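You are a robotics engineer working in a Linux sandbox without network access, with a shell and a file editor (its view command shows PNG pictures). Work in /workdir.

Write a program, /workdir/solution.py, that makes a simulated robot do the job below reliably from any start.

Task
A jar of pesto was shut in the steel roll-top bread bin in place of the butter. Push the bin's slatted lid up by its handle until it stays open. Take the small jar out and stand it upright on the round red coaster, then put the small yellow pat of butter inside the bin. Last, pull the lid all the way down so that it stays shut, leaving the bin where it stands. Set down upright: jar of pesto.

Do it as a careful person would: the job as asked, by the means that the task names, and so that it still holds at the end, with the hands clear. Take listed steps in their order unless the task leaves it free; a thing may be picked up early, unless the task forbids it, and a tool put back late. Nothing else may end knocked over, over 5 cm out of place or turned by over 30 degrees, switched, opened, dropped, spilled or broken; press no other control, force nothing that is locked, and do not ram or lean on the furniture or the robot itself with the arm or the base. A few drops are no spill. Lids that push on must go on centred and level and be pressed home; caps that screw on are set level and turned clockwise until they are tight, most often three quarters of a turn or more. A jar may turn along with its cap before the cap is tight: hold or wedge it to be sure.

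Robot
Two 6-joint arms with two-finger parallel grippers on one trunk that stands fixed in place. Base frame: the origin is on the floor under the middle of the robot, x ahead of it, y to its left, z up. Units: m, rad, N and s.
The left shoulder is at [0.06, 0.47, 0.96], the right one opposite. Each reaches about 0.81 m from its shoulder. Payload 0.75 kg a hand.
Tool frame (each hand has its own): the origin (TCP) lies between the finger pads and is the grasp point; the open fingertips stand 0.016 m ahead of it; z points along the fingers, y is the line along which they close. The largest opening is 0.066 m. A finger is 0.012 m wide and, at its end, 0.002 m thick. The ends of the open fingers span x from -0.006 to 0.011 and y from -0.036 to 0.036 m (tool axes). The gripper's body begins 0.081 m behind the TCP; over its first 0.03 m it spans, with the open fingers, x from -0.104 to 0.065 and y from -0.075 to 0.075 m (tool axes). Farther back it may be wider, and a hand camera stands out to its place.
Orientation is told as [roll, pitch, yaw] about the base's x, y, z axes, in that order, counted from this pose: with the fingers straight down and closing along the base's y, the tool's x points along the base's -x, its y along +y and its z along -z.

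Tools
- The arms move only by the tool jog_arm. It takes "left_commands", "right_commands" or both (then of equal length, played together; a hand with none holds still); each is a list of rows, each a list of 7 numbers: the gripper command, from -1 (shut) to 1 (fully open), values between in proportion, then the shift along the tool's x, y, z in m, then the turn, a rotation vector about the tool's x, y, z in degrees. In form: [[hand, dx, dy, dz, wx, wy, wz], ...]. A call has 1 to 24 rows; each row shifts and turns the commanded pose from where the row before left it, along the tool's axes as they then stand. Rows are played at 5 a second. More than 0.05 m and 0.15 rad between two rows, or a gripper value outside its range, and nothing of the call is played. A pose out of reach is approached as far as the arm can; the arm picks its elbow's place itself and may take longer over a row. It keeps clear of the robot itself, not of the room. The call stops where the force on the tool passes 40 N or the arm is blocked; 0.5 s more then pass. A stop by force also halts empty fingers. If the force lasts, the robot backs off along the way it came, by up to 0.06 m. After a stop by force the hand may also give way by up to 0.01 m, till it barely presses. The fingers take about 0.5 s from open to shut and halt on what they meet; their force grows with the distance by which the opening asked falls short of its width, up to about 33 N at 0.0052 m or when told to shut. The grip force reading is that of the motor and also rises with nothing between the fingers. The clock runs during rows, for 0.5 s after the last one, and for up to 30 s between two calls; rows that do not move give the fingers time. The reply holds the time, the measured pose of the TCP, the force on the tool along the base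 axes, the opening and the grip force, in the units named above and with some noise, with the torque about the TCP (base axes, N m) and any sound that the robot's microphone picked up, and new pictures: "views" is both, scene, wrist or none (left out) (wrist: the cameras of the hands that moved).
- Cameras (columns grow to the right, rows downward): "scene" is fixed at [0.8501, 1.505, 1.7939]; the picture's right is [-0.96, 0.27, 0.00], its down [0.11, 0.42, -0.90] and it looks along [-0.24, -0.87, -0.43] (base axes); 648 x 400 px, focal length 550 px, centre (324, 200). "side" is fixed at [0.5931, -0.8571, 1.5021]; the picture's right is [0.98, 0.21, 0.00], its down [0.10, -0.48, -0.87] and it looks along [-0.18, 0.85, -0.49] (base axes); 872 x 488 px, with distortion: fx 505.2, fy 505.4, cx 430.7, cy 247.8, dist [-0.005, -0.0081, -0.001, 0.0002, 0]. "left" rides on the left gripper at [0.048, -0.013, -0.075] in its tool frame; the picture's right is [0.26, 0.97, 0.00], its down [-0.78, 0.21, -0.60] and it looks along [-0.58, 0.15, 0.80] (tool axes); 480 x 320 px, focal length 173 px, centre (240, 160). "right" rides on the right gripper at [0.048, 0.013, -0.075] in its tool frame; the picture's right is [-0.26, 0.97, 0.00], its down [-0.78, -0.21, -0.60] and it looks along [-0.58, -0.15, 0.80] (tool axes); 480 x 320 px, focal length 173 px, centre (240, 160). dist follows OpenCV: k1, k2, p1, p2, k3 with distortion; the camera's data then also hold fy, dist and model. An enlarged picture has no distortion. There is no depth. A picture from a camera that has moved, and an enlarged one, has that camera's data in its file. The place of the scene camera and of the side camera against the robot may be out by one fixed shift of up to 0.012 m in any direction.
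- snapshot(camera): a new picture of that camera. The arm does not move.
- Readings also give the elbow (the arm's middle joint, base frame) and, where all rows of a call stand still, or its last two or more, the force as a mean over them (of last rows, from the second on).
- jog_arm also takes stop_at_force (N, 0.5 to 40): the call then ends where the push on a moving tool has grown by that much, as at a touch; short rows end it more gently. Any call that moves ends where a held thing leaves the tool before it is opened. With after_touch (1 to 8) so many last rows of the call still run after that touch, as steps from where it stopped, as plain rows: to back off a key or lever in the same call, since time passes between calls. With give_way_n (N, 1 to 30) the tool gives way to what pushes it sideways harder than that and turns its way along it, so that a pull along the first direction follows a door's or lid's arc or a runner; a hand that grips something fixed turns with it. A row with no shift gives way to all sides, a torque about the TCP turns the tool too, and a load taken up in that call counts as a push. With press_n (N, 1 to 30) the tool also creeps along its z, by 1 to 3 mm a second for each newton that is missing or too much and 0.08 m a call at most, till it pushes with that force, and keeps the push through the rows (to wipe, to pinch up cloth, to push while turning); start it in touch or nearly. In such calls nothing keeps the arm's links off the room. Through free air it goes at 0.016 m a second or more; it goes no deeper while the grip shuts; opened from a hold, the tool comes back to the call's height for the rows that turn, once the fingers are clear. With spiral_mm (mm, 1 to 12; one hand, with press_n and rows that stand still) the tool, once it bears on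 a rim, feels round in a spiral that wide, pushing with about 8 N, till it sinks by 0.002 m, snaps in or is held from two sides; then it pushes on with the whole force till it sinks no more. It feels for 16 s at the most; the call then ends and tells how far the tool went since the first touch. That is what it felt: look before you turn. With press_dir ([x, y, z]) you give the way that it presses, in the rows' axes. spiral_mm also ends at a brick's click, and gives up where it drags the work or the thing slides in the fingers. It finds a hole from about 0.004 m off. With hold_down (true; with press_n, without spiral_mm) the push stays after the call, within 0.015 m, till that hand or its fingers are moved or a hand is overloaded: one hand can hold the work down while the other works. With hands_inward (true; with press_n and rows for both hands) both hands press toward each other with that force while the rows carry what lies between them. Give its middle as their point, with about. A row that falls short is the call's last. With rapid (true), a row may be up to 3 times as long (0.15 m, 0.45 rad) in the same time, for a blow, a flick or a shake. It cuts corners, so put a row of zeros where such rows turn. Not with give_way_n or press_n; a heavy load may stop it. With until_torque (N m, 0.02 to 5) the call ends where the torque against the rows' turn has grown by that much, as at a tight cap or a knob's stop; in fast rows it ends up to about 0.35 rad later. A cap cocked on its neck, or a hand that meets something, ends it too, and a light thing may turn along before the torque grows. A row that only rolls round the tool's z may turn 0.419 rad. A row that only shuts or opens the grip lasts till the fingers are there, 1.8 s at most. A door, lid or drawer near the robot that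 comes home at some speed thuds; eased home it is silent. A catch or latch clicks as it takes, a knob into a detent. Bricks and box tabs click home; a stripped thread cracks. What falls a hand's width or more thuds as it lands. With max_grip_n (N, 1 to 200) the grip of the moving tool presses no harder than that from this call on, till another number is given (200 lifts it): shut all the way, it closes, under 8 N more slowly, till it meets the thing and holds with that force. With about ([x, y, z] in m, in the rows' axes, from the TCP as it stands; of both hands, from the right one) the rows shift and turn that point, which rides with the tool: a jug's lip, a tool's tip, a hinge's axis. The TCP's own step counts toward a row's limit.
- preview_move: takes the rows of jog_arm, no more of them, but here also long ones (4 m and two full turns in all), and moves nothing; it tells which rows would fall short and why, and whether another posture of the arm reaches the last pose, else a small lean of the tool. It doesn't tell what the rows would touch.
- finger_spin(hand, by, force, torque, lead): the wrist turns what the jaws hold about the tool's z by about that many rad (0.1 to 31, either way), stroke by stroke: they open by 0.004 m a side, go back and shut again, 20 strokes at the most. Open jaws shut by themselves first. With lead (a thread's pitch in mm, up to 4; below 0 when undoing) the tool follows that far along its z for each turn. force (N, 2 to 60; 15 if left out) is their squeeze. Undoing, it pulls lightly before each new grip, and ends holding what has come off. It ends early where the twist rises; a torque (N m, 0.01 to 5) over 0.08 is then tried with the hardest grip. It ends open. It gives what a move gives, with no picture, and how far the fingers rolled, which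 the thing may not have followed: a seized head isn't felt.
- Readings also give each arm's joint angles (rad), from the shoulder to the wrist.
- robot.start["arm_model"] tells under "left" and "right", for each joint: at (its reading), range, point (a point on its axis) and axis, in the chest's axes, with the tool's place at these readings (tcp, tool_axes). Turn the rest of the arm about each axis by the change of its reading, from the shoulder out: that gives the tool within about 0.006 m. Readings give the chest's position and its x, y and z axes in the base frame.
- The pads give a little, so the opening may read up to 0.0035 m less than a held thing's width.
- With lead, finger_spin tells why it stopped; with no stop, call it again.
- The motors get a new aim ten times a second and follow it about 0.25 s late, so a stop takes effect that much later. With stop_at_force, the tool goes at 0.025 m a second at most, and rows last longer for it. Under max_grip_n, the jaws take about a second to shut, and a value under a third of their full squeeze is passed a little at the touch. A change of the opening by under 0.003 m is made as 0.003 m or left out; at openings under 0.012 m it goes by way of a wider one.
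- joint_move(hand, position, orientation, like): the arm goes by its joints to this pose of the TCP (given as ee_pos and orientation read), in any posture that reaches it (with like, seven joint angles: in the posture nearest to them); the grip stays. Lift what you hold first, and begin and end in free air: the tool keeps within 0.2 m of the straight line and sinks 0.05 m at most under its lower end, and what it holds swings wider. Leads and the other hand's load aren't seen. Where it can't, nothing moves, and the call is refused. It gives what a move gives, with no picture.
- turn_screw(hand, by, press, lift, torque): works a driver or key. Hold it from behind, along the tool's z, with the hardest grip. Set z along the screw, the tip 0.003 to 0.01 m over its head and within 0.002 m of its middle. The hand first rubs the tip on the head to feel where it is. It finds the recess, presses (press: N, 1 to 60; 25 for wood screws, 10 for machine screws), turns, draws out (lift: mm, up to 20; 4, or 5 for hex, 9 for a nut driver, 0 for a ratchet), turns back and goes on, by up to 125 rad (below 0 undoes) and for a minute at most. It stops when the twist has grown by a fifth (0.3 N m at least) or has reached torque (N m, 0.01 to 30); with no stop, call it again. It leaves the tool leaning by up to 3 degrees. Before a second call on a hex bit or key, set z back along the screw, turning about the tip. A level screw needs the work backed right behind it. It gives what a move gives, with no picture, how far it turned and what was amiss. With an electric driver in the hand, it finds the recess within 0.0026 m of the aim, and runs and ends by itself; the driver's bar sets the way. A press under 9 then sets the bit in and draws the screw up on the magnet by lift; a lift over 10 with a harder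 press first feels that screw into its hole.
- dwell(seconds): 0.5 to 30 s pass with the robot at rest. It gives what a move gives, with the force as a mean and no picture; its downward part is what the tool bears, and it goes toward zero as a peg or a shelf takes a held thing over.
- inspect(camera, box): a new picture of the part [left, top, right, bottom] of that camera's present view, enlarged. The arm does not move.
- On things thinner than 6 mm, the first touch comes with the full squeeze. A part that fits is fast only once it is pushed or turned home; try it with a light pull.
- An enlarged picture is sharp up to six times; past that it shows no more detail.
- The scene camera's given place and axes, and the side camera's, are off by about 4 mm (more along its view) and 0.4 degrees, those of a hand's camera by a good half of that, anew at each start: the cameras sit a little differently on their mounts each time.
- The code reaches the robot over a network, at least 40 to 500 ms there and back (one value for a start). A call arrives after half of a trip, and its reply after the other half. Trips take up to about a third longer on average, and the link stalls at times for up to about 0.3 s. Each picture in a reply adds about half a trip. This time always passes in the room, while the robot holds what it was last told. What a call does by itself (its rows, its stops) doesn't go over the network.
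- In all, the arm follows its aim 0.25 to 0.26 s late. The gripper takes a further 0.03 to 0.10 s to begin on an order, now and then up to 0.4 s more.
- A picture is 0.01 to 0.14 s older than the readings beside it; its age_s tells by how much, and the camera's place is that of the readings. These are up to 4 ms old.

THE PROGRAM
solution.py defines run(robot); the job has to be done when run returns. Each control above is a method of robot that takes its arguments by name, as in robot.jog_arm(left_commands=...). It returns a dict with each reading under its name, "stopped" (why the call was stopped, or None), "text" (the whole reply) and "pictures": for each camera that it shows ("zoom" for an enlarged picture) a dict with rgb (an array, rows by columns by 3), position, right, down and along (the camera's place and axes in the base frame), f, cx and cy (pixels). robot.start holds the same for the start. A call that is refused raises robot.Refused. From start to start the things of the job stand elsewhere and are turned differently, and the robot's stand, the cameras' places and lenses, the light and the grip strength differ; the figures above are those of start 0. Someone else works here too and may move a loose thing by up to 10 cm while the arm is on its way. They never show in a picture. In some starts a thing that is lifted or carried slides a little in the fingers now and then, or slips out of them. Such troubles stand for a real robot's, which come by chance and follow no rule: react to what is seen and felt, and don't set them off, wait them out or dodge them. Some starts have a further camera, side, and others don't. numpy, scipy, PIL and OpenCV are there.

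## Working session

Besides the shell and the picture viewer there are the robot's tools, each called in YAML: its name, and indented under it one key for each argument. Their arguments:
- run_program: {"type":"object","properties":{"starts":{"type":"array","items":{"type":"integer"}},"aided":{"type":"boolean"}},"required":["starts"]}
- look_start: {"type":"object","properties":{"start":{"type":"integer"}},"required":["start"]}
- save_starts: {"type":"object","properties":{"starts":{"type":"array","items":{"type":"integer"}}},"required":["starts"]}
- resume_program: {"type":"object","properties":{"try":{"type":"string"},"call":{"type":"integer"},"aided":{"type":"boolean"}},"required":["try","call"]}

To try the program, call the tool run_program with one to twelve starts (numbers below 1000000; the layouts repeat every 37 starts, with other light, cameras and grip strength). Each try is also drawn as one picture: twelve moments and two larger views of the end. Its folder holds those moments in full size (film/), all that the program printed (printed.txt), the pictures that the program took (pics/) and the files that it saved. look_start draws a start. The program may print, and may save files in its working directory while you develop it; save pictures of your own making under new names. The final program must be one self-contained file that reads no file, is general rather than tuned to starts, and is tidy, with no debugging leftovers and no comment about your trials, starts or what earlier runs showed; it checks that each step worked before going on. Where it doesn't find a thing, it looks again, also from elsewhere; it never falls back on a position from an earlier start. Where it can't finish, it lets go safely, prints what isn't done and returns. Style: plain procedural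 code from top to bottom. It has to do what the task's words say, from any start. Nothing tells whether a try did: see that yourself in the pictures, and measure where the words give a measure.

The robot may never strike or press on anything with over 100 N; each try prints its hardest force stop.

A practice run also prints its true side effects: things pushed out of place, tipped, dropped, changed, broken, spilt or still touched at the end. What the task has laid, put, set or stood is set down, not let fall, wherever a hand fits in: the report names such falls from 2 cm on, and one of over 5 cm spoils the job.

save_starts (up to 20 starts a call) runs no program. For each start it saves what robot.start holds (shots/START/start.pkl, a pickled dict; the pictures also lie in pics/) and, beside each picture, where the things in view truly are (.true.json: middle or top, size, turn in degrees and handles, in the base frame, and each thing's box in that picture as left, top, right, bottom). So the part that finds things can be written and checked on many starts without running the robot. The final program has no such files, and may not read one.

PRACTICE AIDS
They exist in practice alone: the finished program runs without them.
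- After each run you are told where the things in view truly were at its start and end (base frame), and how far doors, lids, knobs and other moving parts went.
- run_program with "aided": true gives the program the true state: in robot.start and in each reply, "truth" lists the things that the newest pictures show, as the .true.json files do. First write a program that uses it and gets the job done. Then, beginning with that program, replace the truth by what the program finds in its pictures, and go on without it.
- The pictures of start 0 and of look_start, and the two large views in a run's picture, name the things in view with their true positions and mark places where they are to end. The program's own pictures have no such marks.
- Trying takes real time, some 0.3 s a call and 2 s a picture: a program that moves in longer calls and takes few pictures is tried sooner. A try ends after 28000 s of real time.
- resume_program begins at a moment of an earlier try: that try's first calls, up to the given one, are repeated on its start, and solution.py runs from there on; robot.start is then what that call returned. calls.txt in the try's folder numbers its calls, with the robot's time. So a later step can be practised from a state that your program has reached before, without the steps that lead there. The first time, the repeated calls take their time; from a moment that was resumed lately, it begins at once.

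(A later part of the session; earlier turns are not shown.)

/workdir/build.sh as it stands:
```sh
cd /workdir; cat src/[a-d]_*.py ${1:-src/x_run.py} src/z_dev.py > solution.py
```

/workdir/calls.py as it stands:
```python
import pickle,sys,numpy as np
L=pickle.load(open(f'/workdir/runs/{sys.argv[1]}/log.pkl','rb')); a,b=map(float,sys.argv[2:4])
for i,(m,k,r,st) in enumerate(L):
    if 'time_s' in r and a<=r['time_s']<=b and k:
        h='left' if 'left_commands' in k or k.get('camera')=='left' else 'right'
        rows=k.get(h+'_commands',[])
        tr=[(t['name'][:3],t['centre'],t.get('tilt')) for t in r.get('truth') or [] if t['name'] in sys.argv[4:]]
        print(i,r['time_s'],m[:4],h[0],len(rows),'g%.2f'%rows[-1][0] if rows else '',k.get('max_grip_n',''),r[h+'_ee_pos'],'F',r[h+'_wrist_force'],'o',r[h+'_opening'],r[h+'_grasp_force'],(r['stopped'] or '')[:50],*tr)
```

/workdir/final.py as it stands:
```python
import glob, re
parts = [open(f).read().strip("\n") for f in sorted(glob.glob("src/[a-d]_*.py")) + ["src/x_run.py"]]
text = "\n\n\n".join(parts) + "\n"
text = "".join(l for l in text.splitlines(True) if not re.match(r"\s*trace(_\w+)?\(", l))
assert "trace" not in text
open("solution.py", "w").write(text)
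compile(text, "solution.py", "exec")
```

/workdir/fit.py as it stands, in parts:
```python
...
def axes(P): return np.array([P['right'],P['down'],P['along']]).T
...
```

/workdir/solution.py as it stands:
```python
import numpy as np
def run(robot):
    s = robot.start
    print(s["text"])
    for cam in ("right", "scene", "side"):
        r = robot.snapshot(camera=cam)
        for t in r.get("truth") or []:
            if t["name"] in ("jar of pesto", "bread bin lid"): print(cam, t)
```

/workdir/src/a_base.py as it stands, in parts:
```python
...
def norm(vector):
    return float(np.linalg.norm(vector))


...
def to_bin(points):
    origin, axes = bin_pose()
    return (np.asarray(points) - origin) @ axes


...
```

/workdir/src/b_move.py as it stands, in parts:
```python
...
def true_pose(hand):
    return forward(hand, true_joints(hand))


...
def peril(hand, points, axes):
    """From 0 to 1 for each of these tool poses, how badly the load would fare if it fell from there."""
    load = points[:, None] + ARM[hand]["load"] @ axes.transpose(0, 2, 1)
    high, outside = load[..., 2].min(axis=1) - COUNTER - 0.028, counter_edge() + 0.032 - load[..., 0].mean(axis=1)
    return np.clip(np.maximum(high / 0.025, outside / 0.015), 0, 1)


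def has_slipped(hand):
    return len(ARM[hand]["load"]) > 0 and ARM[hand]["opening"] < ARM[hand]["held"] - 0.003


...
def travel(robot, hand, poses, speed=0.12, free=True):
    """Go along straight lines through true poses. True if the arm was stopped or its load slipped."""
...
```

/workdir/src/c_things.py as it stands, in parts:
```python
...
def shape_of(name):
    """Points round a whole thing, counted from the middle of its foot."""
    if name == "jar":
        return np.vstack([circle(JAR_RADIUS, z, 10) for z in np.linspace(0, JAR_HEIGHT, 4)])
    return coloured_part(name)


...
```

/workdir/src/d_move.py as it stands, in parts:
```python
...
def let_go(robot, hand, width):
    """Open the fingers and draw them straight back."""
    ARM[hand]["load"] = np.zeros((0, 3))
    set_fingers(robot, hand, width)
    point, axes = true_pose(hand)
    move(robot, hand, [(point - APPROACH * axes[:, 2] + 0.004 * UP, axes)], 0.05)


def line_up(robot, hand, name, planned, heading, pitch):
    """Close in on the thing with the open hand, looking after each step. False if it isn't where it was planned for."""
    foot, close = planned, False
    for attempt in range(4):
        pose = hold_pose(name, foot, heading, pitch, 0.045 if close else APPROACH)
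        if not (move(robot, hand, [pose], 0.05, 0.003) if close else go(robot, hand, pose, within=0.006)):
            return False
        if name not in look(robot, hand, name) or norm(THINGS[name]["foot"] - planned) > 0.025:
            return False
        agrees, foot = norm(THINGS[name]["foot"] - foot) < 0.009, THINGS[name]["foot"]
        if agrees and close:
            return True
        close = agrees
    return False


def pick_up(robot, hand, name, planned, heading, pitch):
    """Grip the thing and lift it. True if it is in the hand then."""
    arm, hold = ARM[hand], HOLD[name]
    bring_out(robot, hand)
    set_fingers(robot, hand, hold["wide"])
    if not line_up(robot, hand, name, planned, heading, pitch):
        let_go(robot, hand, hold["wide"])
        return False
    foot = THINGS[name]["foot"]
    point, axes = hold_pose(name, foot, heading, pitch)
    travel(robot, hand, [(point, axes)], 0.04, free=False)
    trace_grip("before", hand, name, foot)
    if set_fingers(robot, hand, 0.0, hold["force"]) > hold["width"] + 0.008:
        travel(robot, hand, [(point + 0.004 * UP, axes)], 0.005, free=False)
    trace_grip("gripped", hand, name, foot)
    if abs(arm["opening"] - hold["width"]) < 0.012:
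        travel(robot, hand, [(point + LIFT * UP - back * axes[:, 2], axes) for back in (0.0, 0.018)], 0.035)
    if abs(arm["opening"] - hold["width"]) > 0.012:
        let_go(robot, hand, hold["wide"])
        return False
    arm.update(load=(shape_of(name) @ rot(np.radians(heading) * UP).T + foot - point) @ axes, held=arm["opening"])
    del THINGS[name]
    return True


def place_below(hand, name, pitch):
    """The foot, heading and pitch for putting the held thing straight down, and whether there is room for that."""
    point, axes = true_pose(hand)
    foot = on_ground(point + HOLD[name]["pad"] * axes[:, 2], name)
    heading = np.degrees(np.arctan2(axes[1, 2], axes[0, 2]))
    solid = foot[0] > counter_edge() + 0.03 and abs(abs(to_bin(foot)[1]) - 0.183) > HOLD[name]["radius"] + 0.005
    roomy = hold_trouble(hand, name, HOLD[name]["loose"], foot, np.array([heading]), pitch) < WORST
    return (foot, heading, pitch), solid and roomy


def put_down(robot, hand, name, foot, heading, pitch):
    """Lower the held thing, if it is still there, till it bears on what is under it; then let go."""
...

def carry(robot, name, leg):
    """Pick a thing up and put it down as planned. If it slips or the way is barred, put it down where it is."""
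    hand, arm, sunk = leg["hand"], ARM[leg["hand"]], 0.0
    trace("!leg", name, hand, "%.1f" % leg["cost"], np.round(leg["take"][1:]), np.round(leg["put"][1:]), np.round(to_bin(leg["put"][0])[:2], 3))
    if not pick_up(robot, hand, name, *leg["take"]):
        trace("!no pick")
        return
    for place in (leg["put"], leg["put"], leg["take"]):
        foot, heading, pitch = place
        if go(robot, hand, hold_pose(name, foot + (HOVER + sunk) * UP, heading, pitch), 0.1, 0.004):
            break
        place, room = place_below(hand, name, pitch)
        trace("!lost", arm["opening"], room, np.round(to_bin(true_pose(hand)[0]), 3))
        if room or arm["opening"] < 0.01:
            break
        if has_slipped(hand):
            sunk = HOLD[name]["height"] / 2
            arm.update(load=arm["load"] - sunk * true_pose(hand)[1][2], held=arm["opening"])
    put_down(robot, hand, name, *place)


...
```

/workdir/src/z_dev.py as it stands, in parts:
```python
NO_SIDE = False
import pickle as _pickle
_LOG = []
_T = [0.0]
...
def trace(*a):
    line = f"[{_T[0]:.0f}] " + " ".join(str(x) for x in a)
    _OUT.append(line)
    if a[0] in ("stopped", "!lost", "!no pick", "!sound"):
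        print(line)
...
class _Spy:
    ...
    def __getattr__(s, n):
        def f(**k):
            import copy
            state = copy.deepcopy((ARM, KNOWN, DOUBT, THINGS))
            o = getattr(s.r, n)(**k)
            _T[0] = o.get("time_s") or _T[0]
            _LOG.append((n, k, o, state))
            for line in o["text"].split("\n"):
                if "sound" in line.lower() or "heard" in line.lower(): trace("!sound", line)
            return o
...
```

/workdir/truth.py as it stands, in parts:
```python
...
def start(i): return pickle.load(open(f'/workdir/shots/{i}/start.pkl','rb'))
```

```bash
cd /workdir; python3 final.py; python3 calls.py 020_start230 100 182 "jar of pesto"; echo; python3 - <<'E'
import pickle,glob,numpy as np
F=[]
for d in sorted(glob.glob('/workdir/runs/01[68]_*')):
    L=pickle.load(open(d+'/log.pkl','rb'))
    for m,k,r,st in L:
        if m=='jog_arm':
            h='left' if 'left_commands' in k else 'right'
            if len(st[0][h]['load'])>20: F.append(np.linalg.norm(r[h+'_wrist_force']))
print(len(F),np.percentile(F,[50,75,90,95,99,100]))
E
```

```text
35 102.4 jog_ l 7 g1.00  [0.5251, 0.0817, 0.9587] F [-11.8, 11.2, 1.5] o 0.066 0.0  ('jar', [0.528, 0.082, 0.951], 0)
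36 104.8 jog_ l 7 g-1.00 40 [0.5263, 0.0809, 0.959] F [-8.0, 10.5, 0.2] o 0.0488 26.9  ('jar', [0.529, 0.082, 0.951], 0)
37 107.4 jog_ l 6 g-1.00  [0.5125, 0.0836, 0.9825] F [11.8, -12.3, -3.5] o 0.0445 27.2  ('jar', [0.518, 0.084, 0.951], 0)
38 114.8 jog_ l 6 g-1.00  [0.48, 0.0789, 0.9818] F [11.6, -12.3, -0.2] o 0.0445 26.2  ('jar', [0.486, 0.08, 0.951], 1)
39 116.0 jog_ l 2 g-1.00  [0.4801, 0.0786, 0.9816] F [-8.3, 12.8, 7.0] o 0.0445 26.7  ('jar', [0.486, 0.079, 0.951], 1)
40 117.2 jog_ l 2 g-1.00  [0.4805, 0.0779, 0.9816] F [-6.3, 9.3, 8.7] o 0.0445 26.8  ('jar', [0.486, 0.079, 0.951], 0)
41 118.5 jog_ l 2 g-1.00  [0.4805, 0.0775, 0.9815] F [0.0, 2.8, 11.9] o 0.0445 28.0  ('jar', [0.486, 0.078, 0.951], 0)
42 119.9 jog_ l 3 g-1.00  [0.4805, 0.0775, 0.9815] F [-0.2, 3.3, 11.5] o 0.0445 26.8  ('jar', [0.486, 0.078, 0.951], 0)
43 121.6 jog_ l 4 g-1.00  [0.481, 0.077, 0.9813] F [2.5, -5.0, 18.9] o 0.0445 26.8  ('jar', [0.487, 0.078, 0.951], 0)
44 123.2 jog_ l 3 g1.00 200 [0.4782, 0.0784, 0.958] F [1.1, 0.4, 4.2] o 0.066 0.0  ('jar', [0.487, 0.078, 0.951], 0)
45 125.7 jog_ l 8 g1.00  [0.4318, 0.0878, 0.9897] F [11.0, -12.5, -3.4] o 0.066 0.0  ('jar', [0.487, 0.078, 0.951], 0)
46 128.4 jog_ l 9 g1.00  [0.4086, 0.1459, 1.0553] F [-0.1, -1.4, -8.2] o 0.066 0.0  ('jar', [0.487, 0.078, 0.951], 0)
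48 135.9 jog_ l 16 g1.00  [0.3078, 0.466, 1.1583] F [-7.5, -1.3, -11.3] o 0.066 0.0  ('jar', [0.487, 0.078, 0.951], 0)
49 141.6 jog_ r 16 g1.00  [0.533, -0.1774, 1.05] F [-14.4, -9.3, -4.5] o 0.066 0.1  ('jar', [0.487, 0.078, 0.951], 0)
51 147.9 jog_ r 14 g1.00  [0.4312, 0.0688, 0.9921] F [-8.6, -18.5, 1.1] o 0.066 0.0  ('jar', [0.487, 0.078, 0.951], 0)
53 150.0 jog_ r 3 g1.00  [0.4413, 0.0801, 0.9863] F [-10.2, -19.8, -0.6] o 0.066 0.1  ('jar', [0.487, 0.078, 0.951], 0)
55 153.0 jog_ r 7 g1.00  [0.4759, 0.0934, 0.9612] F [-11.9, -20.9, 0.5] o 0.066 0.1  ('jar', [0.487, 0.078, 0.951], 0)
56 155.5 jog_ r 7 g-1.00 40 [0.477, 0.0941, 0.9614] F [-10.1, -21.2, 0.2] o 0.0488 27.0  ('jar', [0.487, 0.079, 0.951], 0)
57 157.5 jog_ r 6 g-1.00  [0.4638, 0.0888, 0.9762] F [13.5, 25.4, -5.8] o 0.0488 27.7  ('jar', [0.474, 0.074, 0.965], 0)
58 164.9 jog_ r 3 g-1.00  [0.4385, 0.0625, 0.989] F [9.1, 22.2, -4.5] o 0.0488 27.1  ('jar', [0.448, 0.047, 0.979], 2)
59 167.7 jog_ r 10 g-1.00  [0.4432, -0.0652, 0.9899] F [-10.4, -11.6, -1.6] o 0.0488 27.3  ('jar', [0.449, -0.076, 0.987], 12)
60 169.0 jog_ r 2 g-1.00  [0.4713, -0.0813, 0.9803] F [-12.9, -10.0, -3.0] o 0.0488 26.9  ('jar', [0.477, -0.093, 0.978], 13)
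61 170.2 jog_ r 2 g-1.00  [0.5008, -0.0939, 0.9729] F [-12.8, -9.0, -2.3] o 0.0488 26.8  ('jar', [0.507, -0.105, 0.973], 12)
62 171.5 jog_ r 2 g-1.00  [0.5339, -0.1021, 0.9705] F [-14.8, -8.0, -2.5] o 0.0488 26.5  ('jar', [0.542, -0.113, 0.972], 8)
63 172.7 jog_ r 2 g-1.00  [0.5698, -0.1106, 0.9658] F [-17.0, -7.0, -0.8] o 0.0488 27.0  ('jar', [0.579, -0.123, 0.969], 4)
64 174.1 jog_ r 3 g-1.00  [0.6061, -0.1176, 0.9626] F [-18.0, -7.3, 0.0] o 0.0488 27.0  ('jar', [0.616, -0.13, 0.968], 1)
65 175.6 jog_ r 3 g-1.00  [0.6076, -0.1169, 0.9557] F [-18.4, -6.9, 0.0] o 0.0488 27.3  ('jar', [0.618, -0.13, 0.961], 1)
66 177.1 jog_ r 3 g-1.00  [0.6087, -0.117, 0.9511] F [0.9, 0.2, 5.2] o 0.0488 26.8  ('jar', [0.619, -0.13, 0.957], 1)
67 178.5 jog_ r 3 g-1.00  [0.6085, -0.1173, 0.9454] F [3.1, 1.2, 3.3] o 0.0488 26.4  ('jar', [0.619, -0.13, 0.951], 1)
68 180.2 jog_ r 3 g1.00 200 [0.6089, -0.1177, 0.9454] F [-0.5, 1.1, 3.2] o 0.0657 0.0  ('jar', [0.62, -0.13, 0.95], 0)

282 [15.86299693 19.17342919 22.88352132 24.1316297  28.29736222 30.1406702 ]
```

```bash
cd /workdir; python3 - <<'E'
import pickle,glob,numpy as np,collections
O=collections.defaultdict(list)
for d in sorted(glob.glob('/workdir/runs/01[468]_*')):
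    L=pickle.load(open(d+'/log.pkl','rb'))
    seq=[]
    for m,k,r,st in L:
        if m=='jog_arm':
            h='left' if 'left_commands' in k else 'right'
            n=len(st[0][h]['load'])
            if n and k[h+'_commands'][-1][0]<0: O[d[14:17],'jar' if n>20 else 'butter'].append(round(r[h+'_opening']*1000,1))
for k,v in O.items(): print(k,sorted(collections.Counter(v).items()))
E
grep -h "grip gripped" runs/01[68]_*/trace.txt | awk '{print $5,$7}' | sort | uniq -c
```

```text
('014', 'jar') [(0.0, 1), (44.4, 2), (44.5, 6), (44.6, 1), (44.7, 6), (47.4, 6), (47.5, 5), (47.6, 4), (47.8, 8), (48.2, 5), (48.5, 6), (48.8, 12), (49.0, 16), (49.1, 8), (49.2, 5)]
('014', 'butter') [(23.2, 9), (23.4, 6), (23.5, 7), (23.6, 14), (23.8, 1), (29.1, 4), (29.2, 11), (29.3, 5), (29.6, 16)]
('016', 'jar') [(46.8, 6), (46.9, 12), (47.0, 16), (47.3, 3), (47.4, 3), (47.6, 5), (47.8, 11), (48.2, 11), (48.4, 9), (48.5, 6), (48.6, 11), (48.7, 4), (48.8, 20), (49.0, 25)]
('016', 'butter') [(23.2, 24), (23.3, 25), (23.4, 1), (23.5, 27), (23.6, 11), (29.2, 11), (29.3, 37), (29.4, 12), (29.5, 1), (29.6, 6), (29.7, 13)]
('018', 'butter') [(23.2, 36), (23.3, 10), (23.4, 28), (23.5, 28), (23.6, 14), (29.1, 15), (29.2, 17), (29.3, 1), (29.4, 22)]
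('018', 'jar') [(46.0, 10), (46.5, 7), (47.1, 11), (47.4, 11), (47.8, 14), (48.0, 22), (48.7, 11), (48.8, 43), (48.9, 11)]
      5 butter 0.0232
      3 butter 0.0233
      2 butter 0.0234
      5 butter 0.0235
      2 butter 0.0236
      1 butter 0.0291
      2 butter 0.0292
      3 butter 0.0293
      3 butter 0.0294
      1 butter 0.0296
      1 butter 0.03
      1 jar 0.0465
      1 jar 0.0469
      1 jar 0.047
      1 jar 0.0471
      1 jar 0.0473
      2 jar 0.0474
      3 jar 0.0478
      1 jar 0.048
      2 jar 0.0482
      2 jar 0.0484
      1 jar 0.0485
      1 jar 0.0486
      1 jar 0.0487
      6 jar 0.0488
      1 jar 0.0489
      3 jar 0.049
```

```bash
cd /workdir; python3 - <<'E'
f='src/d_move.py'; s=open(f).read()
a='''    if abs(arm["opening"] - hold["width"]) < 0.012:
        travel(robot, hand, [(point + LIFT * UP - back * axes[:, 2], axes) for back in (0.0, 0.018)], 0.035)
    if abs(arm["opening"] - hold["width"]) > 0.012:
        let_go(robot, hand, hold["wide"])
        return False
    arm.update(load=(shape_of(name) @ rot(np.radians(heading) * UP).T + foot - point) @ axes, held=arm["opening"])
    del THINGS[name]
    return True


def place_below(hand, name, pitch):
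'''
b='''    if abs(arm["opening"] - hold["width"]) > 0.012:
        let_go(robot, hand, hold["wide"])
        return False
    arm.update(load=(shape_of(name) @ rot(np.radians(heading) * UP).T + foot - point) @ axes, held=arm["opening"])
    del THINGS[name]
    travel(robot, hand, [(point + LIFT * UP - back * axes[:, 2], axes) for back in (0.0, 0.018)], 0.035)
    if has_slipped(hand):
        trace("!lost", "in the lift", arm["opening"])
        put_down(robot, hand, name, *place_below(hand, name, pitch)[0])
        return False
    return True


def place_below(hand, name, pitch):
'''
assert s.count(a)==1
s=s.replace(a,b)
# put the helpers before their first use
i=s.index('def place_below'); j=s.index('def carry'); blk=s[i:j]; s=s[:i]+s[j:]
k=s.index('def line_up'); s=s[:k]+blk+s[k:]
open(f,'w').write(s)
E
sh build.sh; grep -n "^def " src/d_move.py
```

```text
3:def hold_pose(name, foot, heading, pitch, back=0.0):
9:def hold_trouble(hand, name, opening, foot, heading, pitch):
16:def plan_leg(hand, name, thing, target, room=(0, 0)):
36:def direct_leg(name, thing, target, room=(0, 0)):
40:def next_leg(name, thing, target, room):
54:def find(robot, hand, name):
69:def let_go(robot, hand, width):
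77:def place_below(hand, name, pitch):
87:def put_down(robot, hand, name, foot, heading, pitch):
102:def line_up(robot, hand, name, planned, heading, pitch):
118:def pick_up(robot, hand, name, planned, heading, pitch):
146:def carry(robot, name, leg):
167:def goal_of(name):
174:def is_in_place(name, seen):
181:def make_way(robot):
196:def bring(robot, name):
```

run_program:
  starts: [230,60,76]
  aided: true

```text
start 230: the program ran to its end; ended at 309 s after 123 calls; force stops 0; side effects: none; picture: runs/023_start230/film.png
truly, at the start (base frame, m): bread bin lid middle [0.503, 0.158, 0.992], turned to -0.0 degrees (shut 0.0, open 105.0); jar of pesto middle [0.528, 0.083, 0.951], turned -100.0 degrees; cork coaster middle [0.62, -0.123, 0.912], turned -6.0 degrees; butter pat middle [0.512, -0.346, 0.917], turned 46.0 degrees
truly, at the end (base frame, m): bread bin lid middle [0.503, 0.157, 0.992], turned to -0.0 degrees (shut 0.0, open 105.0); jar of pesto middle [0.622, -0.129, 0.95], turned -65.0 degrees; cork coaster middle [0.62, -0.123, 0.912], turned -6.0 degrees; butter pat middle [0.493, 0.056, 0.923], turned 14.0 degrees; pasta roller gap dial middle [0.602, -0.761, 0.985], turned to 0.0 degrees (shut 0.0, open 120.0)
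truly, parts that move: bread bin lid turns from 0 (shut) to 105 (open) degrees: -0 at the start, -0 to 103.1 on the way, -0 at the end; spring scale needle turns from 0 (shut) to 320 (open) degrees: -0 at the start, -0 to -0 on the way, -0 at the end; pasta roller gap dial turns from 0 (shut) to 120 (open) degrees: 0 at the start, 0 to 0 on the way, 0 at the end; nut cracker lever turns from 0 (shut) to 80 (open) degrees: -0 at the start, -0 to -0 on the way, -0 at the end; baking top drawer slides from 0 (shut) to 377 (open) mm: 0 at the start, 0 to 0 on the way, 0 at the end; nut cracker ram slides from 0 (shut) to 35 (open) mm: -0 at the start, -0 to -0 on the way, -0 at the end; baking second drawer slides from 0 (shut) to 377 (open) mm: 0 at the start, 0 to 0 on the way, 0 at the end; spring scale pan slides from -2 (shut) to 22 (open) mm: -0 at the start, -0 to -0 on the way, -0 at the end
Done: the jar stands on the coaster, the butter is in the bin and the lid is shut.

start 60: the program ran to its end; ended at 324 s after 134 calls; force stops 0; side effects: none; picture: runs/023_start60/film.png
truly, at the start (base frame, m): bread bin lid middle [0.473, 0.2, 0.992], turned to -0.0 degrees (shut 0.0, open 105.0); jar of pesto middle [0.51, 0.13, 0.951], turned -90.0 degrees; cork coaster middle [0.573, -0.101, 0.912], turned 104.0 degrees; butter pat middle [0.515, -0.251, 0.917], turned 170.0 degrees; pasta roller gap dial middle [0.552, -0.661, 0.985], turned to 0.0 degrees (shut 0.0, open 120.0); pasta roller back roller middle [0.568, -0.77, 0.998], turned to 0.0 degrees (shut 0.0, open 360.0); bread bin middle [0.556, 0.2, 0.973], turned -90.0 degrees; pasta roller crank middle [0.551, -0.801, 0.998], turned to 0.0 degrees (shut 0.0, open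 360.0)
truly, at the end (base frame, m): bread bin lid middle [0.474, 0.199, 0.992], turned to -0.0 degrees (shut 0.0, open 105.0); jar of pesto middle [0.562, -0.102, 0.95], turned -120.0 degrees; cork coaster middle [0.573, -0.101, 0.912], turned 104.0 degrees; butter pat middle [0.496, 0.132, 0.923], turned -117.0 degrees; pasta roller gap dial middle [0.552, -0.661, 0.985], turned to 0.0 degrees (shut 0.0, open 120.0); pasta roller back roller middle [0.568, -0.77, 0.998], turned to 0.0 degrees (shut 0.0, open 360.0); pasta roller crank middle [0.551, -0.801, 0.998], turned to 0.0 degrees (shut 0.0, open 360.0); bread bin middle [0.557, 0.199, 0.973], turned -90.0 degrees
truly, parts that move: bread bin lid turns from 0 (shut) to 105 (open) degrees: -0 at the start, -0 to 102.7 on the way, -0 at the end; pasta roller gap dial turns from 0 (shut) to 120 (open) degrees: 0 at the start, 0 to 0 on the way, 0 at the end; pasta roller back roller turns from 0 (shut) to 360 (open) degrees: 0 at the start, 0 to 0 on the way, 0 at the end; pasta roller crank turns from 0 (shut) to 360 (open) degrees: 0 at the start, 0 to 0 on the way, 0 at the end; spring scale needle turns from 0 (shut) to 320 (open) degrees: -0 at the start, -0 to -0 on the way, -0 at the end; nut cracker lever turns from 0 (shut) to 80 (open) degrees: -0 at the start, -0 to -0 on the way, -0 at the end; baking top drawer slides from 0 (shut) to 377 (open) mm: 0 at the start, 0 to 0 on the way, 0 at the end; spring scale pan slides from -2 (shut) to 22 (open) mm: -0 at the start, -0 to -0 on the way, -0 at the end
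Done: the jar stands on the coaster, the butter is in the bin and the lid is shut.

start 76: the program ran to its end; ended at 275 s after 117 calls; force stops 0; side effects: none; picture: runs/023_start76/film.png
truly, at the start (base frame, m): bread bin lid middle [0.523, 0.15, 0.992], turned to -0.0 degrees (shut 0.0, open 105.0); jar of pesto middle [0.56, 0.08, 0.951], turned -90.0 degrees; cork coaster middle [0.637, -0.154, 0.912], turned -110.0 degrees; butter pat middle [0.543, -0.2, 0.917], turned -26.0 degrees; pasta roller gap dial middle [0.602, -0.711, 0.985], turned to 0.0 degrees (shut 0.0, open 120.0)
truly, at the end (base frame, m): bread bin lid middle [0.524, 0.149, 0.992], turned to -0.0 degrees (shut 0.0, open 105.0); jar of pesto middle [0.635, -0.152, 0.95], turned -120.0 degrees; cork coaster middle [0.637, -0.154, 0.912], turned -110.0 degrees; butter pat middle [0.537, 0.052, 0.923], turned -76.0 degrees; pasta roller gap dial middle [0.602, -0.711, 0.985], turned to 0.0 degrees (shut 0.0, open 120.0)
truly, parts that move: bread bin lid turns from 0 (shut) to 105 (open) degrees: -0 at the start, -0 to 102.5 on the way, -0 at the end; pasta roller gap dial turns from 0 (shut) to 120 (open) degrees: 0 at the start, 0 to 0 on the way, 0 at the end; nut cracker lever turns from 0 (shut) to 80 (open) degrees: -0 at the start, -0 to -0 on the way, -0 at the end; spring scale pan slides from -2 (shut) to 22 (open) mm: -0 at the start, -0 to -0 on the way, -0 at the end; baking top drawer slides from 0 (shut) to 377 (open) mm: 0 at the start, 0 to 0 on the way, 0 at the end; nut cracker ram slides from 0 (shut) to 35 (open) mm: -0 at the start, -0 to -0 on the way, -0 at the end; baking second drawer slides from 0 (shut) to 377 (open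) mm: 0 at the start, 0 to 0 on the way, 0 at the end; salad spinner crank turns from 0 (shut) to 360 (open) degrees: -0 at the start, -0 to -0 on the way, -0 at the end
Done: the jar stands on the coaster, the butter is in the bin and the lid is shut.
```

```bash
cd /workdir; python3 - <<'E'
f='src/z_dev.py'; s=open(f).read()
s=s.replace("NO_SIDE = False","NO_SIDE = False\nFAULTS = True\n_F = dict(n=0, at=None, done={}, rng=None)")
a='''            o = getattr(s.r, n)(**k)
'''
b='''            if FAULTS and n == "jog_arm":
                h = "left" if "left_commands" in k else "right"
                if _F["rng"] is None: _F["rng"] = np.random.default_rng(int(s.start["pictures"]["scene"]["rgb"].sum()))
                what = "jar" if len(ARM[h]["load"]) > 20 else "butter"
                if not len(ARM[h]["load"]): _F["n"], _F["at"] = 0, None
                else:
                    if _F["at"] is None: _F["at"] = _F["rng"].integers(0, 7) if _F["done"].get(what, 0) < 2 else 99
                    rows = k[h + "_commands"]
                    p, a = true_pose(h)
                    ends = peril(h, np.array([p, ARM[h]["aim"][0]]), np.array([a, ARM[h]["aim"][1]]))
                    if _F["n"] >= _F["at"] and (len(rows) < 4 or _F["n"] == 0) and ends.max() < 0.6:
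                        _F["at"] = 99; _F["done"][what] = _F["done"].get(what, 0) + 1
                        i = len(rows) - 2 if _F["n"] == 0 else 0
                        rows[i][0] = rows[min(i + 1, len(rows) - 1)][0] = 2 * (ARM[h]["held"] + 0.008) / WIDEST - 1
                        rows += [[-1.0] + [0.0] * 6] * (3 if what == "jar" else 6)
                        trace("!lost", "FAULT", what, _F["n"], np.round(to_bin(p), 3))
                    _F["n"] += 1
            o = getattr(s.r, n)(**k)
'''
assert s.count(a)==1
open(f,'w').write(s.replace(a,b))
E
sh build.sh; python3 -c "compile(open('solution.py').read(),'s','exec')"
```

```text
(no output)
```

run_program:
  starts: [0,1,4,7,13,16,20,45]
  aided: true

```text
start 0: the program ran to its end; ended at 152 s after 73 calls; force stops 0; side effects: pesto jar01 broken; pesto jar01 was dropped, not set down; picture: runs/024_start0/film.png
truly, at the start (base frame, m): bread bin lid middle [0.523, 0.1, 0.992], turned to -0.0 degrees (shut 0.0, open 105.0); jar of pesto middle [0.56, 0.03, 0.951], turned -90.0 degrees; cork coaster middle [0.694, -0.229, 0.912], turned 158.0 degrees; butter pat middle [0.692, -0.325, 0.917], turned 23.0 degrees
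truly, at the end (base frame, m): bread bin lid middle [0.575, 0.098, 1.137], turned to 100.3 degrees (shut 0.0, open 105.0); jar of pesto middle [9.772, -356.052, -60.027], turned -93.0 degrees; cork coaster middle [0.694, -0.229, 0.912], turned 158.0 degrees; butter pat middle [0.692, -0.325, 0.917], turned 23.0 degrees; bread bin top [0.607, 0.098, 0.916], turned -89.0 degrees
truly, parts that move: bread bin lid turns from 0 (shut) to 105 (open) degrees: -0 at the start, -0 to 100.6 on the way, 100.3 at the end; nut cracker lever turns from 0 (shut) to 80 (open) degrees: -0 at the start, -0 to -0 on the way, -0 at the end; spring scale pan slides from -2 (shut) to 22 (open) mm: -0 at the start, -0 to -0 on the way, -0 at the end; baking top drawer slides from 0 (shut) to 377 (open) mm: 0 at the start, 0 to 0 on the way, 0 at the end; nut cracker ram slides from 0 (shut) to 35 (open) mm: -0 at the start, -0 to -0 on the way, -0 at the end; baking second drawer slides from 0 (shut) to 377 (open) mm: 0 at the start, 0 to 0 on the way, 0 at the end; salad spinner crank turns from 0 (shut) to 360 (open) degrees: -0 at the start, -0 to -0 on the way, -0 at the end; salad spinner lid turns from 0 (shut) to 100 (open) degrees: -0 at the start, -0 to -0 on the way, -0 at the end
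[102] !lost FAULT jar 5 [-0.109 -0.249  0.073]
[104] !sound heard: crash
[104] !lost 0.0 [ True] [-0.087 -0.278  0.07 ]
The jar isn't on the coaster, the butter isn't in the bin and the lid is open.

start 1: the program ran to its end; ended at 395 s after 155 calls; force stops 0; side effects: none; picture: runs/024_start1/film.png
truly, at the start (base frame, m): bread bin lid middle [0.523, 0.2, 0.992], turned to -0.0 degrees (shut 0.0, open 105.0); jar of pesto middle [0.56, 0.13, 0.951], turned -90.0 degrees; cork coaster middle [0.536, -0.072, 0.912], turned -37.0 degrees; butter pat middle [0.654, -0.32, 0.917], turned -58.0 degrees; pasta roller gap dial middle [0.602, -0.661, 0.985], turned to 0.0 degrees (shut 0.0, open 120.0)
truly, at the end (base frame, m): bread bin lid middle [0.524, 0.199, 0.992], turned to -0.0 degrees (shut 0.0, open 105.0); jar of pesto middle [0.531, -0.075, 0.95], turned -91.0 degrees; cork coaster middle [0.538, -0.071, 0.912], turned -37.0 degrees; butter pat middle [0.549, 0.123, 0.923], turned -25.0 degrees; pasta roller gap dial middle [0.602, -0.661, 0.985], turned to 0.0 degrees (shut 0.0, open 120.0)
truly, parts that move: bread bin lid turns from 0 (shut) to 105 (open) degrees: -0 at the start, -0 to 103.5 on the way, -0 at the end; pasta roller gap dial turns from 0 (shut) to 120 (open) degrees: 0 at the start, 0 to 0 on the way, 0 at the end; baking top drawer slides from 0 (shut) to 377 (open) mm: 0 at the start, 0 to 0 on the way, 0 at the end; spring scale pan slides from -2 (shut) to 22 (open) mm: -0 at the start, -0 to -0 on the way, -0 at the end; nut cracker ram slides from 0 (shut) to 35 (open) mm: -0 at the start, -0 to -0 on the way, -0 at the end; baking second drawer slides from 0 (shut) to 377 (open)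 mm: 0 at the start, 0 to 0 on the way, 0 at the end; nut cracker lever turns from 0 (shut) to 80 (open) degrees: -0 at the start, -0 to -0 on the way, -0 at the end; salad spinner crank turns from 0 (shut) to 360 (open) degrees: -0 at the start, -0 to -0 on the way, -0 at the end
[115] !lost FAULT jar 2 [-0.074 -0.084  0.07 ]
[117] !lost 0.0444 [ True] [-0.102 -0.113  0.07 ]
[165] !lost FAULT jar 4 [-0.082 -0.272  0.057]
[193] !no pick
[223] !lost FAULT butter 3 [-0.03  -0.472  0.048]
[227] !lost 0.0 [ True] [-0.033 -0.432  0.048]
[267] !lost FAULT butter 7 [-0.114 -0.118  0.042]
[272] !lost 0.0 [ True] [-0.103 -0.104  0.038]
Done: the jar stands on the coaster, the butter is in the bin and the lid is shut.

start 4: the program ran to its end; ended at 368 s after 161 calls; force stops 0; side effects: none; picture: runs/024_start4/film.png
truly, at the start (base frame, m): bread bin lid middle [0.473, 0.05, 0.992], turned to -0.0 degrees (shut 0.0, open 105.0); cork coaster middle [0.643, -0.206, 0.912], turned -75.0 degrees; butter pat middle [0.545, -0.289, 0.917], turned -65.0 degrees
truly, at the end (base frame, m): bread bin lid middle [0.474, 0.049, 0.992], turned to -0.0 degrees (shut 0.0, open 105.0); jar of pesto middle [0.643, -0.205, 0.95], turned -100.0 degrees; cork coaster middle [0.643, -0.206, 0.912], turned -75.0 degrees; butter pat middle [0.503, -0.012, 0.923], turned -33.0 degrees
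truly, parts that move: bread bin lid turns from 0 (shut) to 105 (open) degrees: -0 at the start, -0 to 102.1 on the way, -0 at the end; spring scale needle turns from 0 (shut) to 320 (open) degrees: -0 at the start, -0 to -0 on the way, -0 at the end; nut cracker lever turns from 0 (shut) to 80 (open) degrees: -0 at the start, -0 to -0 on the way, -0 at the end; spring scale pan slides from -2 (shut) to 22 (open) mm: -0 at the start, -0 to -0 on the way, -0 at the end; baking top drawer slides from 0 (shut) to 377 (open) mm: 0 at the start, 0 to 0 on the way, 0 at the end; nut cracker ram slides from 0 (shut) to 35 (open) mm: -0 at the start, -0 to -0 on the way, -0 at the end; baking second drawer slides from 0 (shut) to 377 (open) mm: 0 at the start, 0 to 0 on the way, 0 at the end; salad spinner lid turns from 0 (shut) to 100 (open) degrees: -0 at the start, -0 to -0 on the way, -0 at the end
[104] !lost FAULT jar 4 [-0.104 -0.237  0.075]
[106] !lost 0.0 [ True] [-0.067 -0.248  0.077]
[138] !lost FAULT jar 3 [-0.082 -0.264  0.067]
[140] !lost 0.0445 [ True] [-0.044 -0.264  0.073]
[211] !lost FAULT butter 2 [-0.046 -0.316  0.048]
[215] !lost 0.0 [ True] [-0.07  -0.289  0.047]
[247] !lost FAULT butter 5 [-0.111 -0.119  0.05 ]
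[252] !lost 0.0 [ True] [-0.091 -0.089  0.047]
Done: the jar stands on the coaster, the butter is in the bin and the lid is shut.

start 7: the program ran to its end; ended at 163 s after 73 calls; force stops 0; side effects: pesto jar01 tipped; pesto jar01 on the floor; pesto jar01 was dropped, not set down; picture: runs/024_start7/film.png
truly, at the start (base frame, m): bread bin lid middle [0.473, 0.05, 0.992], turned to -0.0 degrees (shut 0.0, open 105.0); jar of pesto middle [0.51, -0.02, 0.951], turned -90.0 degrees; cork coaster middle [0.643, -0.258, 0.912], turned 107.0 degrees; butter pat middle [0.533, -0.419, 0.917], turned 177.0 degrees
truly, at the end (base frame, m): bread bin lid middle [0.524, 0.049, 1.137], turned to 101.2 degrees (shut 0.0, open 105.0); jar of pesto middle [0.349, -0.193, 0.025], turned -110.0 degrees; cork coaster middle [0.643, -0.258, 0.912], turned 107.0 degrees; butter pat middle [0.533, -0.419, 0.917], turned 177.0 degrees; bread bin top [0.555, 0.049, 0.916], turned -90.0 degrees
truly, parts that move: bread bin lid turns from 0 (shut) to 105 (open) degrees: -0 at the start, -0 to 101.2 on the way, 101.2 at the end; nut cracker lever turns from 0 (shut) to 80 (open) degrees: -0 at the start, -0 to -0 on the way, -0 at the end; baking top drawer slides from 0 (shut) to 377 (open) mm: 0 at the start, 0 to 0 on the way, 0 at the end; spring scale pan slides from -2 (shut) to 22 (open) mm: -0 at the start, -0 to -0 on the way, -0 at the end; nut cracker ram slides from 0 (shut) to 35 (open) mm: -0 at the start, -0 to -0 on the way, -0 at the end; baking second drawer slides from 0 (shut) to 377 (open) mm: 0 at the start, 0 to 0 on the way, 0 at the end; salad spinner lid turns from 0 (shut) to 100 (open) degrees: -0 at the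 start, -0 to -0 on the way, -0 at the end; salad spinner basket turns from 0 (shut) to 360 (open) degrees: 0 at the start, 0 to 0 on the way, 0 at the end
[110] !sound heard: thud, thud, thud
[110] stopped right stopped in row 4 (right hand): the held thing left the tool; the commanded pose is now the measured one
[111] !lost 0.0 False [-0.151 -0.167  0.087]
The jar isn't on the coaster, the butter isn't in the bin and the lid is open.

start 13: the program ran to its end; ended at 332 s after 128 calls; force stops 0; side effects: none; picture: runs/024_start13/film.png
truly, at the start (base frame, m): bread bin lid middle [0.466, 0.012, 0.992], turned to -0.0 degrees (shut 0.0, open 105.0); jar of pesto middle [0.508, -0.055, 0.951], turned -86.0 degrees; cork coaster middle [0.49, -0.251, 0.912], turned -57.0 degrees; butter pat middle [0.641, -0.345, 0.917], turned 59.0 degrees
truly, at the end (base frame, m): bread bin lid middle [0.465, 0.011, 0.992], turned to -0.0 degrees (shut 0.0, open 105.0); jar of pesto middle [0.503, -0.261, 0.95], turned -49.0 degrees; cork coaster middle [0.503, -0.256, 0.912], turned -58.0 degrees; butter pat middle [0.499, -0.027, 0.923], turned 54.0 degrees
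truly, parts that move: bread bin lid turns from 0 (shut) to 105 (open) degrees: -0 at the start, -0 to 102.3 on the way, -0 at the end; baking top drawer slides from 0 (shut) to 377 (open) mm: 0 at the start, 0 to 0 on the way, 0 at the end; spring scale pan slides from -2 (shut) to 22 (open) mm: -0 at the start, -0 to -0 on the way, -0 at the end; nut cracker lever turns from 0 (shut) to 80 (open) degrees: -0 at the start, -0 to -0 on the way, -0 at the end; nut cracker ram slides from 0 (shut) to 35 (open) mm: -0 at the start, -0 to -0 on the way, -0 at the end; salad spinner crank turns from 0 (shut) to 360 (open) degrees: -0 at the start, -0 to -0 on the way, -0 at the end; salad spinner lid turns from 0 (shut) to 100 (open) degrees: -0 at the start, -0 to -0 on the way, -0 at the end; salad spinner basket turns from 0 (shut) to 360 (open) degrees: 0 at the start, 0 to 0 on the way, 0 at the end
[115] !lost FAULT jar 7 [-0.095 -0.254  0.067]
[117] !lost 0.041 [ True] [-0.083 -0.261  0.068]
[149] !lost FAULT jar 3 [-0.072 -0.268  0.06 ]
[196] !lost FAULT butter 5 [-0.097 -0.098  0.044]
[200] !lost 0.0 [ True] [-0.072 -0.069  0.041]
Done: the jar stands on the coaster, the butter is in the bin and the lid is shut.

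start 16: the program ran to its end; ended at 293 s after 134 calls; force stops 0; side effects: none; picture: runs/024_start16/film.png
truly, at the start (base frame, m): bread bin lid middle [0.46, 0.057, 0.992], turned to -0.0 degrees (shut 0.0, open 105.0); jar of pesto middle [0.499, -0.011, 0.951], turned -88.0 degrees; cork coaster middle [0.506, -0.2, 0.912], turned -7.0 degrees; butter pat middle [0.473, -0.295, 0.917], turned -136.0 degrees
truly, at the end (base frame, m): bread bin lid middle [0.46, 0.057, 0.992], turned to -0.0 degrees (shut 0.0, open 105.0); jar of pesto middle [0.504, -0.202, 0.95], turned -40.0 degrees; cork coaster middle [0.507, -0.2, 0.912], turned -7.0 degrees; butter pat middle [0.482, 0.012, 0.923], turned -145.0 degrees
truly, parts that move: bread bin lid turns from 0 (shut) to 105 (open) degrees: -0 at the start, -0 to 102.7 on the way, -0 at the end; spring scale needle turns from 0 (shut) to 320 (open) degrees: -0 at the start, -0 to -0 on the way, -0 at the end; baking top drawer slides from 0 (shut) to 377 (open) mm: 0 at the start, 0 to 0 on the way, 0 at the end; spring scale pan slides from -2 (shut) to 22 (open) mm: -0 at the start, -0 to -0 on the way, -0 at the end; nut cracker ram slides from 0 (shut) to 35 (open) mm: -0 at the start, -0 to -0 on the way, -0 at the end; baking second drawer slides from 0 (shut) to 377 (open) mm: 0 at the start, 0 to 0 on the way, 0 at the end; nut cracker lever turns from 0 (shut) to 80 (open) degrees: -0 at the start, -0 to -0 on the way, -0 at the end; salad spinner lid turns from 0 (shut) to 100 (open) degrees: -0 at the start, -0 to -0 on the way, -0 at the end
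[106] !lost FAULT jar 7 [-0.05  -0.261  0.063]
[138] !lost FAULT butter 2 [-0.104 -0.331  0.049]
[142] !lost 0.0 [ True] [-0.109 -0.298  0.051]
[156] !no pick
[174] !lost FAULT butter 1 [-0.082 -0.413  0.048]
[182] !lost 0.0 [ True] [-0.092 -0.376  0.05 ]
Done: the jar stands on the coaster, the butter is in the bin and the lid is shut.

start 20: the program ran to its end; ended at 144 s after 70 calls; force stops 0; side effects: pesto jar01 broken; pesto jar01 was dropped, not set down; picture: runs/024_start20/film.png
truly, at the start (base frame, m): bread bin lid middle [0.473, 0.05, 0.992], turned to -0.0 degrees (shut 0.0, open 105.0); jar of pesto middle [0.51, -0.02, 0.951], turned -90.0 degrees; cork coaster middle [0.535, -0.31, 0.912], turned -68.0 degrees; butter pat middle [0.651, -0.32, 0.917], turned 156.0 degrees
truly, at the end (base frame, m): bread bin lid middle [0.524, 0.048, 1.137], turned to 101.1 degrees (shut 0.0, open 105.0); jar of pesto middle [9.718, -356.101, -60.03], turned -114.0 degrees; cork coaster middle [0.535, -0.31, 0.912], turned -68.0 degrees; butter pat middle [0.651, -0.32, 0.917], turned 156.0 degrees; bread bin top [0.555, 0.049, 0.916], turned -90.0 degrees
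truly, parts that move: bread bin lid turns from 0 (shut) to 105 (open) degrees: -0 at the start, -0 to 101.5 on the way, 101.1 at the end; spring scale pan slides from -2 (shut) to 22 (open) mm: -0 at the start, -0 to -0 on the way, -0 at the end; nut cracker lever turns from 0 (shut) to 80 (open) degrees: -0 at the start, -0 to -0 on the way, -0 at the end; baking top drawer slides from 0 (shut) to 377 (open) mm: 0 at the start, 0 to 0 on the way, 0 at the end; nut cracker ram slides from 0 (shut) to 35 (open) mm: -0 at the start, -0 to -0 on the way, -0 at the end; baking second drawer slides from 0 (shut) to 377 (open) mm: 0 at the start, 0 to 0 on the way, 0 at the end; salad spinner crank turns from 0 (shut) to 360 (open) degrees: -0 at the start, -0 to -0 on the way, -0 at the end; salad spinner lid turns from 0 (shut) to 100 (open) degrees: -0 at the start, -0 to -0 on the way, -0 at the end
[97] !lost FAULT jar 4 [-0.113 -0.237  0.079]
[99] !sound heard: crash
[99] !lost 0.0 [ True] [-0.089 -0.259  0.077]
The jar isn't on the coaster, the butter isn't in the bin and the lid is open.

start 45: the program ran to its end; ended at 324 s after 147 calls; force stops 0; side effects: butter pat on the floor; butter pat was dropped, not set down; butter pat was let fall 93 cm into its place; picture: runs/024_start45/film.png
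truly, at the start (base frame, m): bread bin lid middle [0.503, 0.158, 0.992], turned to -0.0 degrees (shut 0.0, open 105.0); jar of pesto middle [0.528, 0.083, 0.951], turned -100.0 degrees; cork coaster middle [0.62, -0.123, 0.912], turned -6.0 degrees; butter pat middle [0.512, -0.346, 0.917], turned 46.0 degrees
truly, at the end (base frame, m): bread bin lid middle [0.555, 0.147, 1.138], turned to 102.3 degrees (shut 0.0, open 105.0); jar of pesto middle [0.625, -0.125, 0.95], turned -116.0 degrees; cork coaster middle [0.621, -0.122, 0.912], turned -6.0 degrees; butter pat middle [0.4, 0.028, 0.007], turned 165.0 degrees; bread bin top [0.584, 0.142, 0.916], turned -99.0 degrees; pasta roller gap dial middle [0.602, -0.761, 0.985], turned to 0.0 degrees (shut 0.0, open 120.0)
truly, parts that move: bread bin lid turns from 0 (shut) to 105 (open) degrees: -0 at the start, -0 to 102.4 on the way, 102.3 at the end; spring scale needle turns from 0 (shut) to 320 (open) degrees: -0 at the start, -0 to -0 on the way, -0 at the end; pasta roller gap dial turns from 0 (shut) to 120 (open) degrees: 0 at the start, 0 to 0 on the way, 0 at the end; baking top drawer slides from 0 (shut) to 377 (open) mm: 0 at the start, 0 to 0 on the way, 0 at the end; baking second drawer slides from 0 (shut) to 377 (open) mm: 0 at the start, 0 to 0 on the way, 0 at the end; nut cracker ram slides from 0 (shut) to 35 (open) mm: -0 at the start, -0 to -0 on the way, -0 at the end; nut cracker lever turns from 0 (shut) to 80 (open) degrees: -0 at the start, -0 to -0 on the way, -0 at the end; spring scale pan slides from -2 (shut) to 22 (open) mm: -0 at the start, -0 to -0 on the way, -0 at the end
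[111] !lost FAULT jar 2 [-0.088 -0.082  0.065]
[158] !lost FAULT jar 5 [-0.024 -0.253  0.073]
[160] !lost 0.0 [ True] [ 0.015 -0.255  0.078]
[227] !lost FAULT butter 4 [-0.002 -0.408  0.048]
[231] !lost 0.0 [ True] [-0.002 -0.374  0.05 ]
[269] !lost FAULT butter 8 [-0.124 -0.136  0.049]
[273] !sound heard: thud
[273] !lost 0.0 [ True] [-0.103 -0.113  0.044]
The butter isn't in the bin and the lid is open.
```

```bash
cd /workdir; python3 calls.py 024_start7 90 116 "jar of pesto"; echo; python3 - <<'E'
import pickle,glob,numpy as np
for d in sorted(glob.glob('/workdir/runs/0*_start*')):
    try: L=pickle.load(open(d+'/log.pkl','rb'))
    except Exception as e: continue
    if d[14:17]=='024' and not d.endswith('start7'): continue
    prev={}
    for i,e in enumerate(L):
        m,k,r=e[:3]
        if m=='jog_arm':
            h='left' if 'left_commands' in k else 'right'
            g=k[h+'_commands'][-1][0]; o=r[h+'_opening']
            if g==-1 and h in prev and prev[h]>0.02 and o<prev[h]-0.002:
                print(d[14:],i,r['time_s'],h,prev[h],o,r[h+'_ee_pos'],(r['stopped'] or '')[:60],[l for l in r['text'].split('\n') if 'heard' in l],[(t['centre'],t.get('tilt')) for t in r.get('truth') or [] if t['name']=='jar of pesto'])
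            if g==-1: prev[h]=o
            else: prev.pop(h,None)
E
ls -d runs/*/ | wc -l; ls runs/*/log.pkl | wc -l
```

```text
35 90.9 jog_ r 2 g1.00  [0.4727, -0.0368, 0.9903] F [-12.5, -16.4, -1.3] o 0.066 0.1  ('jar', [0.51, -0.021, 0.951], 0)
37 93.0 jog_ r 3 g1.00  [0.4819, -0.0346, 0.9829] F [-12.8, -17.4, -0.8] o 0.066 0.1  ('jar', [0.51, -0.021, 0.951], 0)
39 95.8 jog_ r 7 g1.00  [0.5164, -0.027, 0.956] F [-14.6, -16.9, -0.6] o 0.066 0.0  ('jar', [0.51, -0.021, 0.951], 0)
40 98.2 jog_ r 7 g-1.00 40 [0.5173, -0.0266, 0.9563] F [-7.2, -8.0, 1.8] o 0.0486 32.9  ('jar', [0.51, -0.02, 0.951], 0)
41 100.2 jog_ r 6 g-1.00  [0.5041, -0.0296, 0.973] F [15.3, 20.5, -4.8] o 0.0486 32.7  ('jar', [0.497, -0.022, 0.968], 0)
42 106.7 jog_ r 2 g-1.00  [0.4809, -0.0503, 0.9771] F [14.1, 19.7, -2.7] o 0.0486 33.2  ('jar', [0.474, -0.043, 0.972], 2)
43 107.8 jog_ r 2 g-1.00  [0.4532, -0.0736, 0.9817] F [12.0, 16.9, -3.7] o 0.0486 33.3  ('jar', [0.447, -0.067, 0.977], 3)
44 110.0 jog_ r 9 g-1.00  [0.4096, -0.1232, 0.9941] F [-2.1, -2.3, -2.3] o 0.0 25.3 stopped in row 4 (right hand): the held thing left ('jar', [0.361, -0.162, 0.025], 90)
45 111.0 join r 0   [0.409, -0.1229, 0.994] F [0.3, -2.3, -2.3] o 0.0 25.8  ('jar', [0.349, -0.193, 0.025], 90)
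46 112.8 jog_ r 3 g1.00 200 [0.4083, -0.1223, 0.9935] F [2.5, 0.4, 0.3] o 0.0658 0.0  ('jar', [0.349, -0.193, 0.025], 90)
47 115.2 jog_ r 8 g1.00  [0.3674, -0.137, 1.0362] F [9.8, 13.3, 0.0] o 0.0658 0.0  ('jar', [0.349, -0.193, 0.025], 90)

100
80Traceback (most recent call last):
  File "<stdin>", line 8, in <module>
KeyError: slice(None, 3, None)
```

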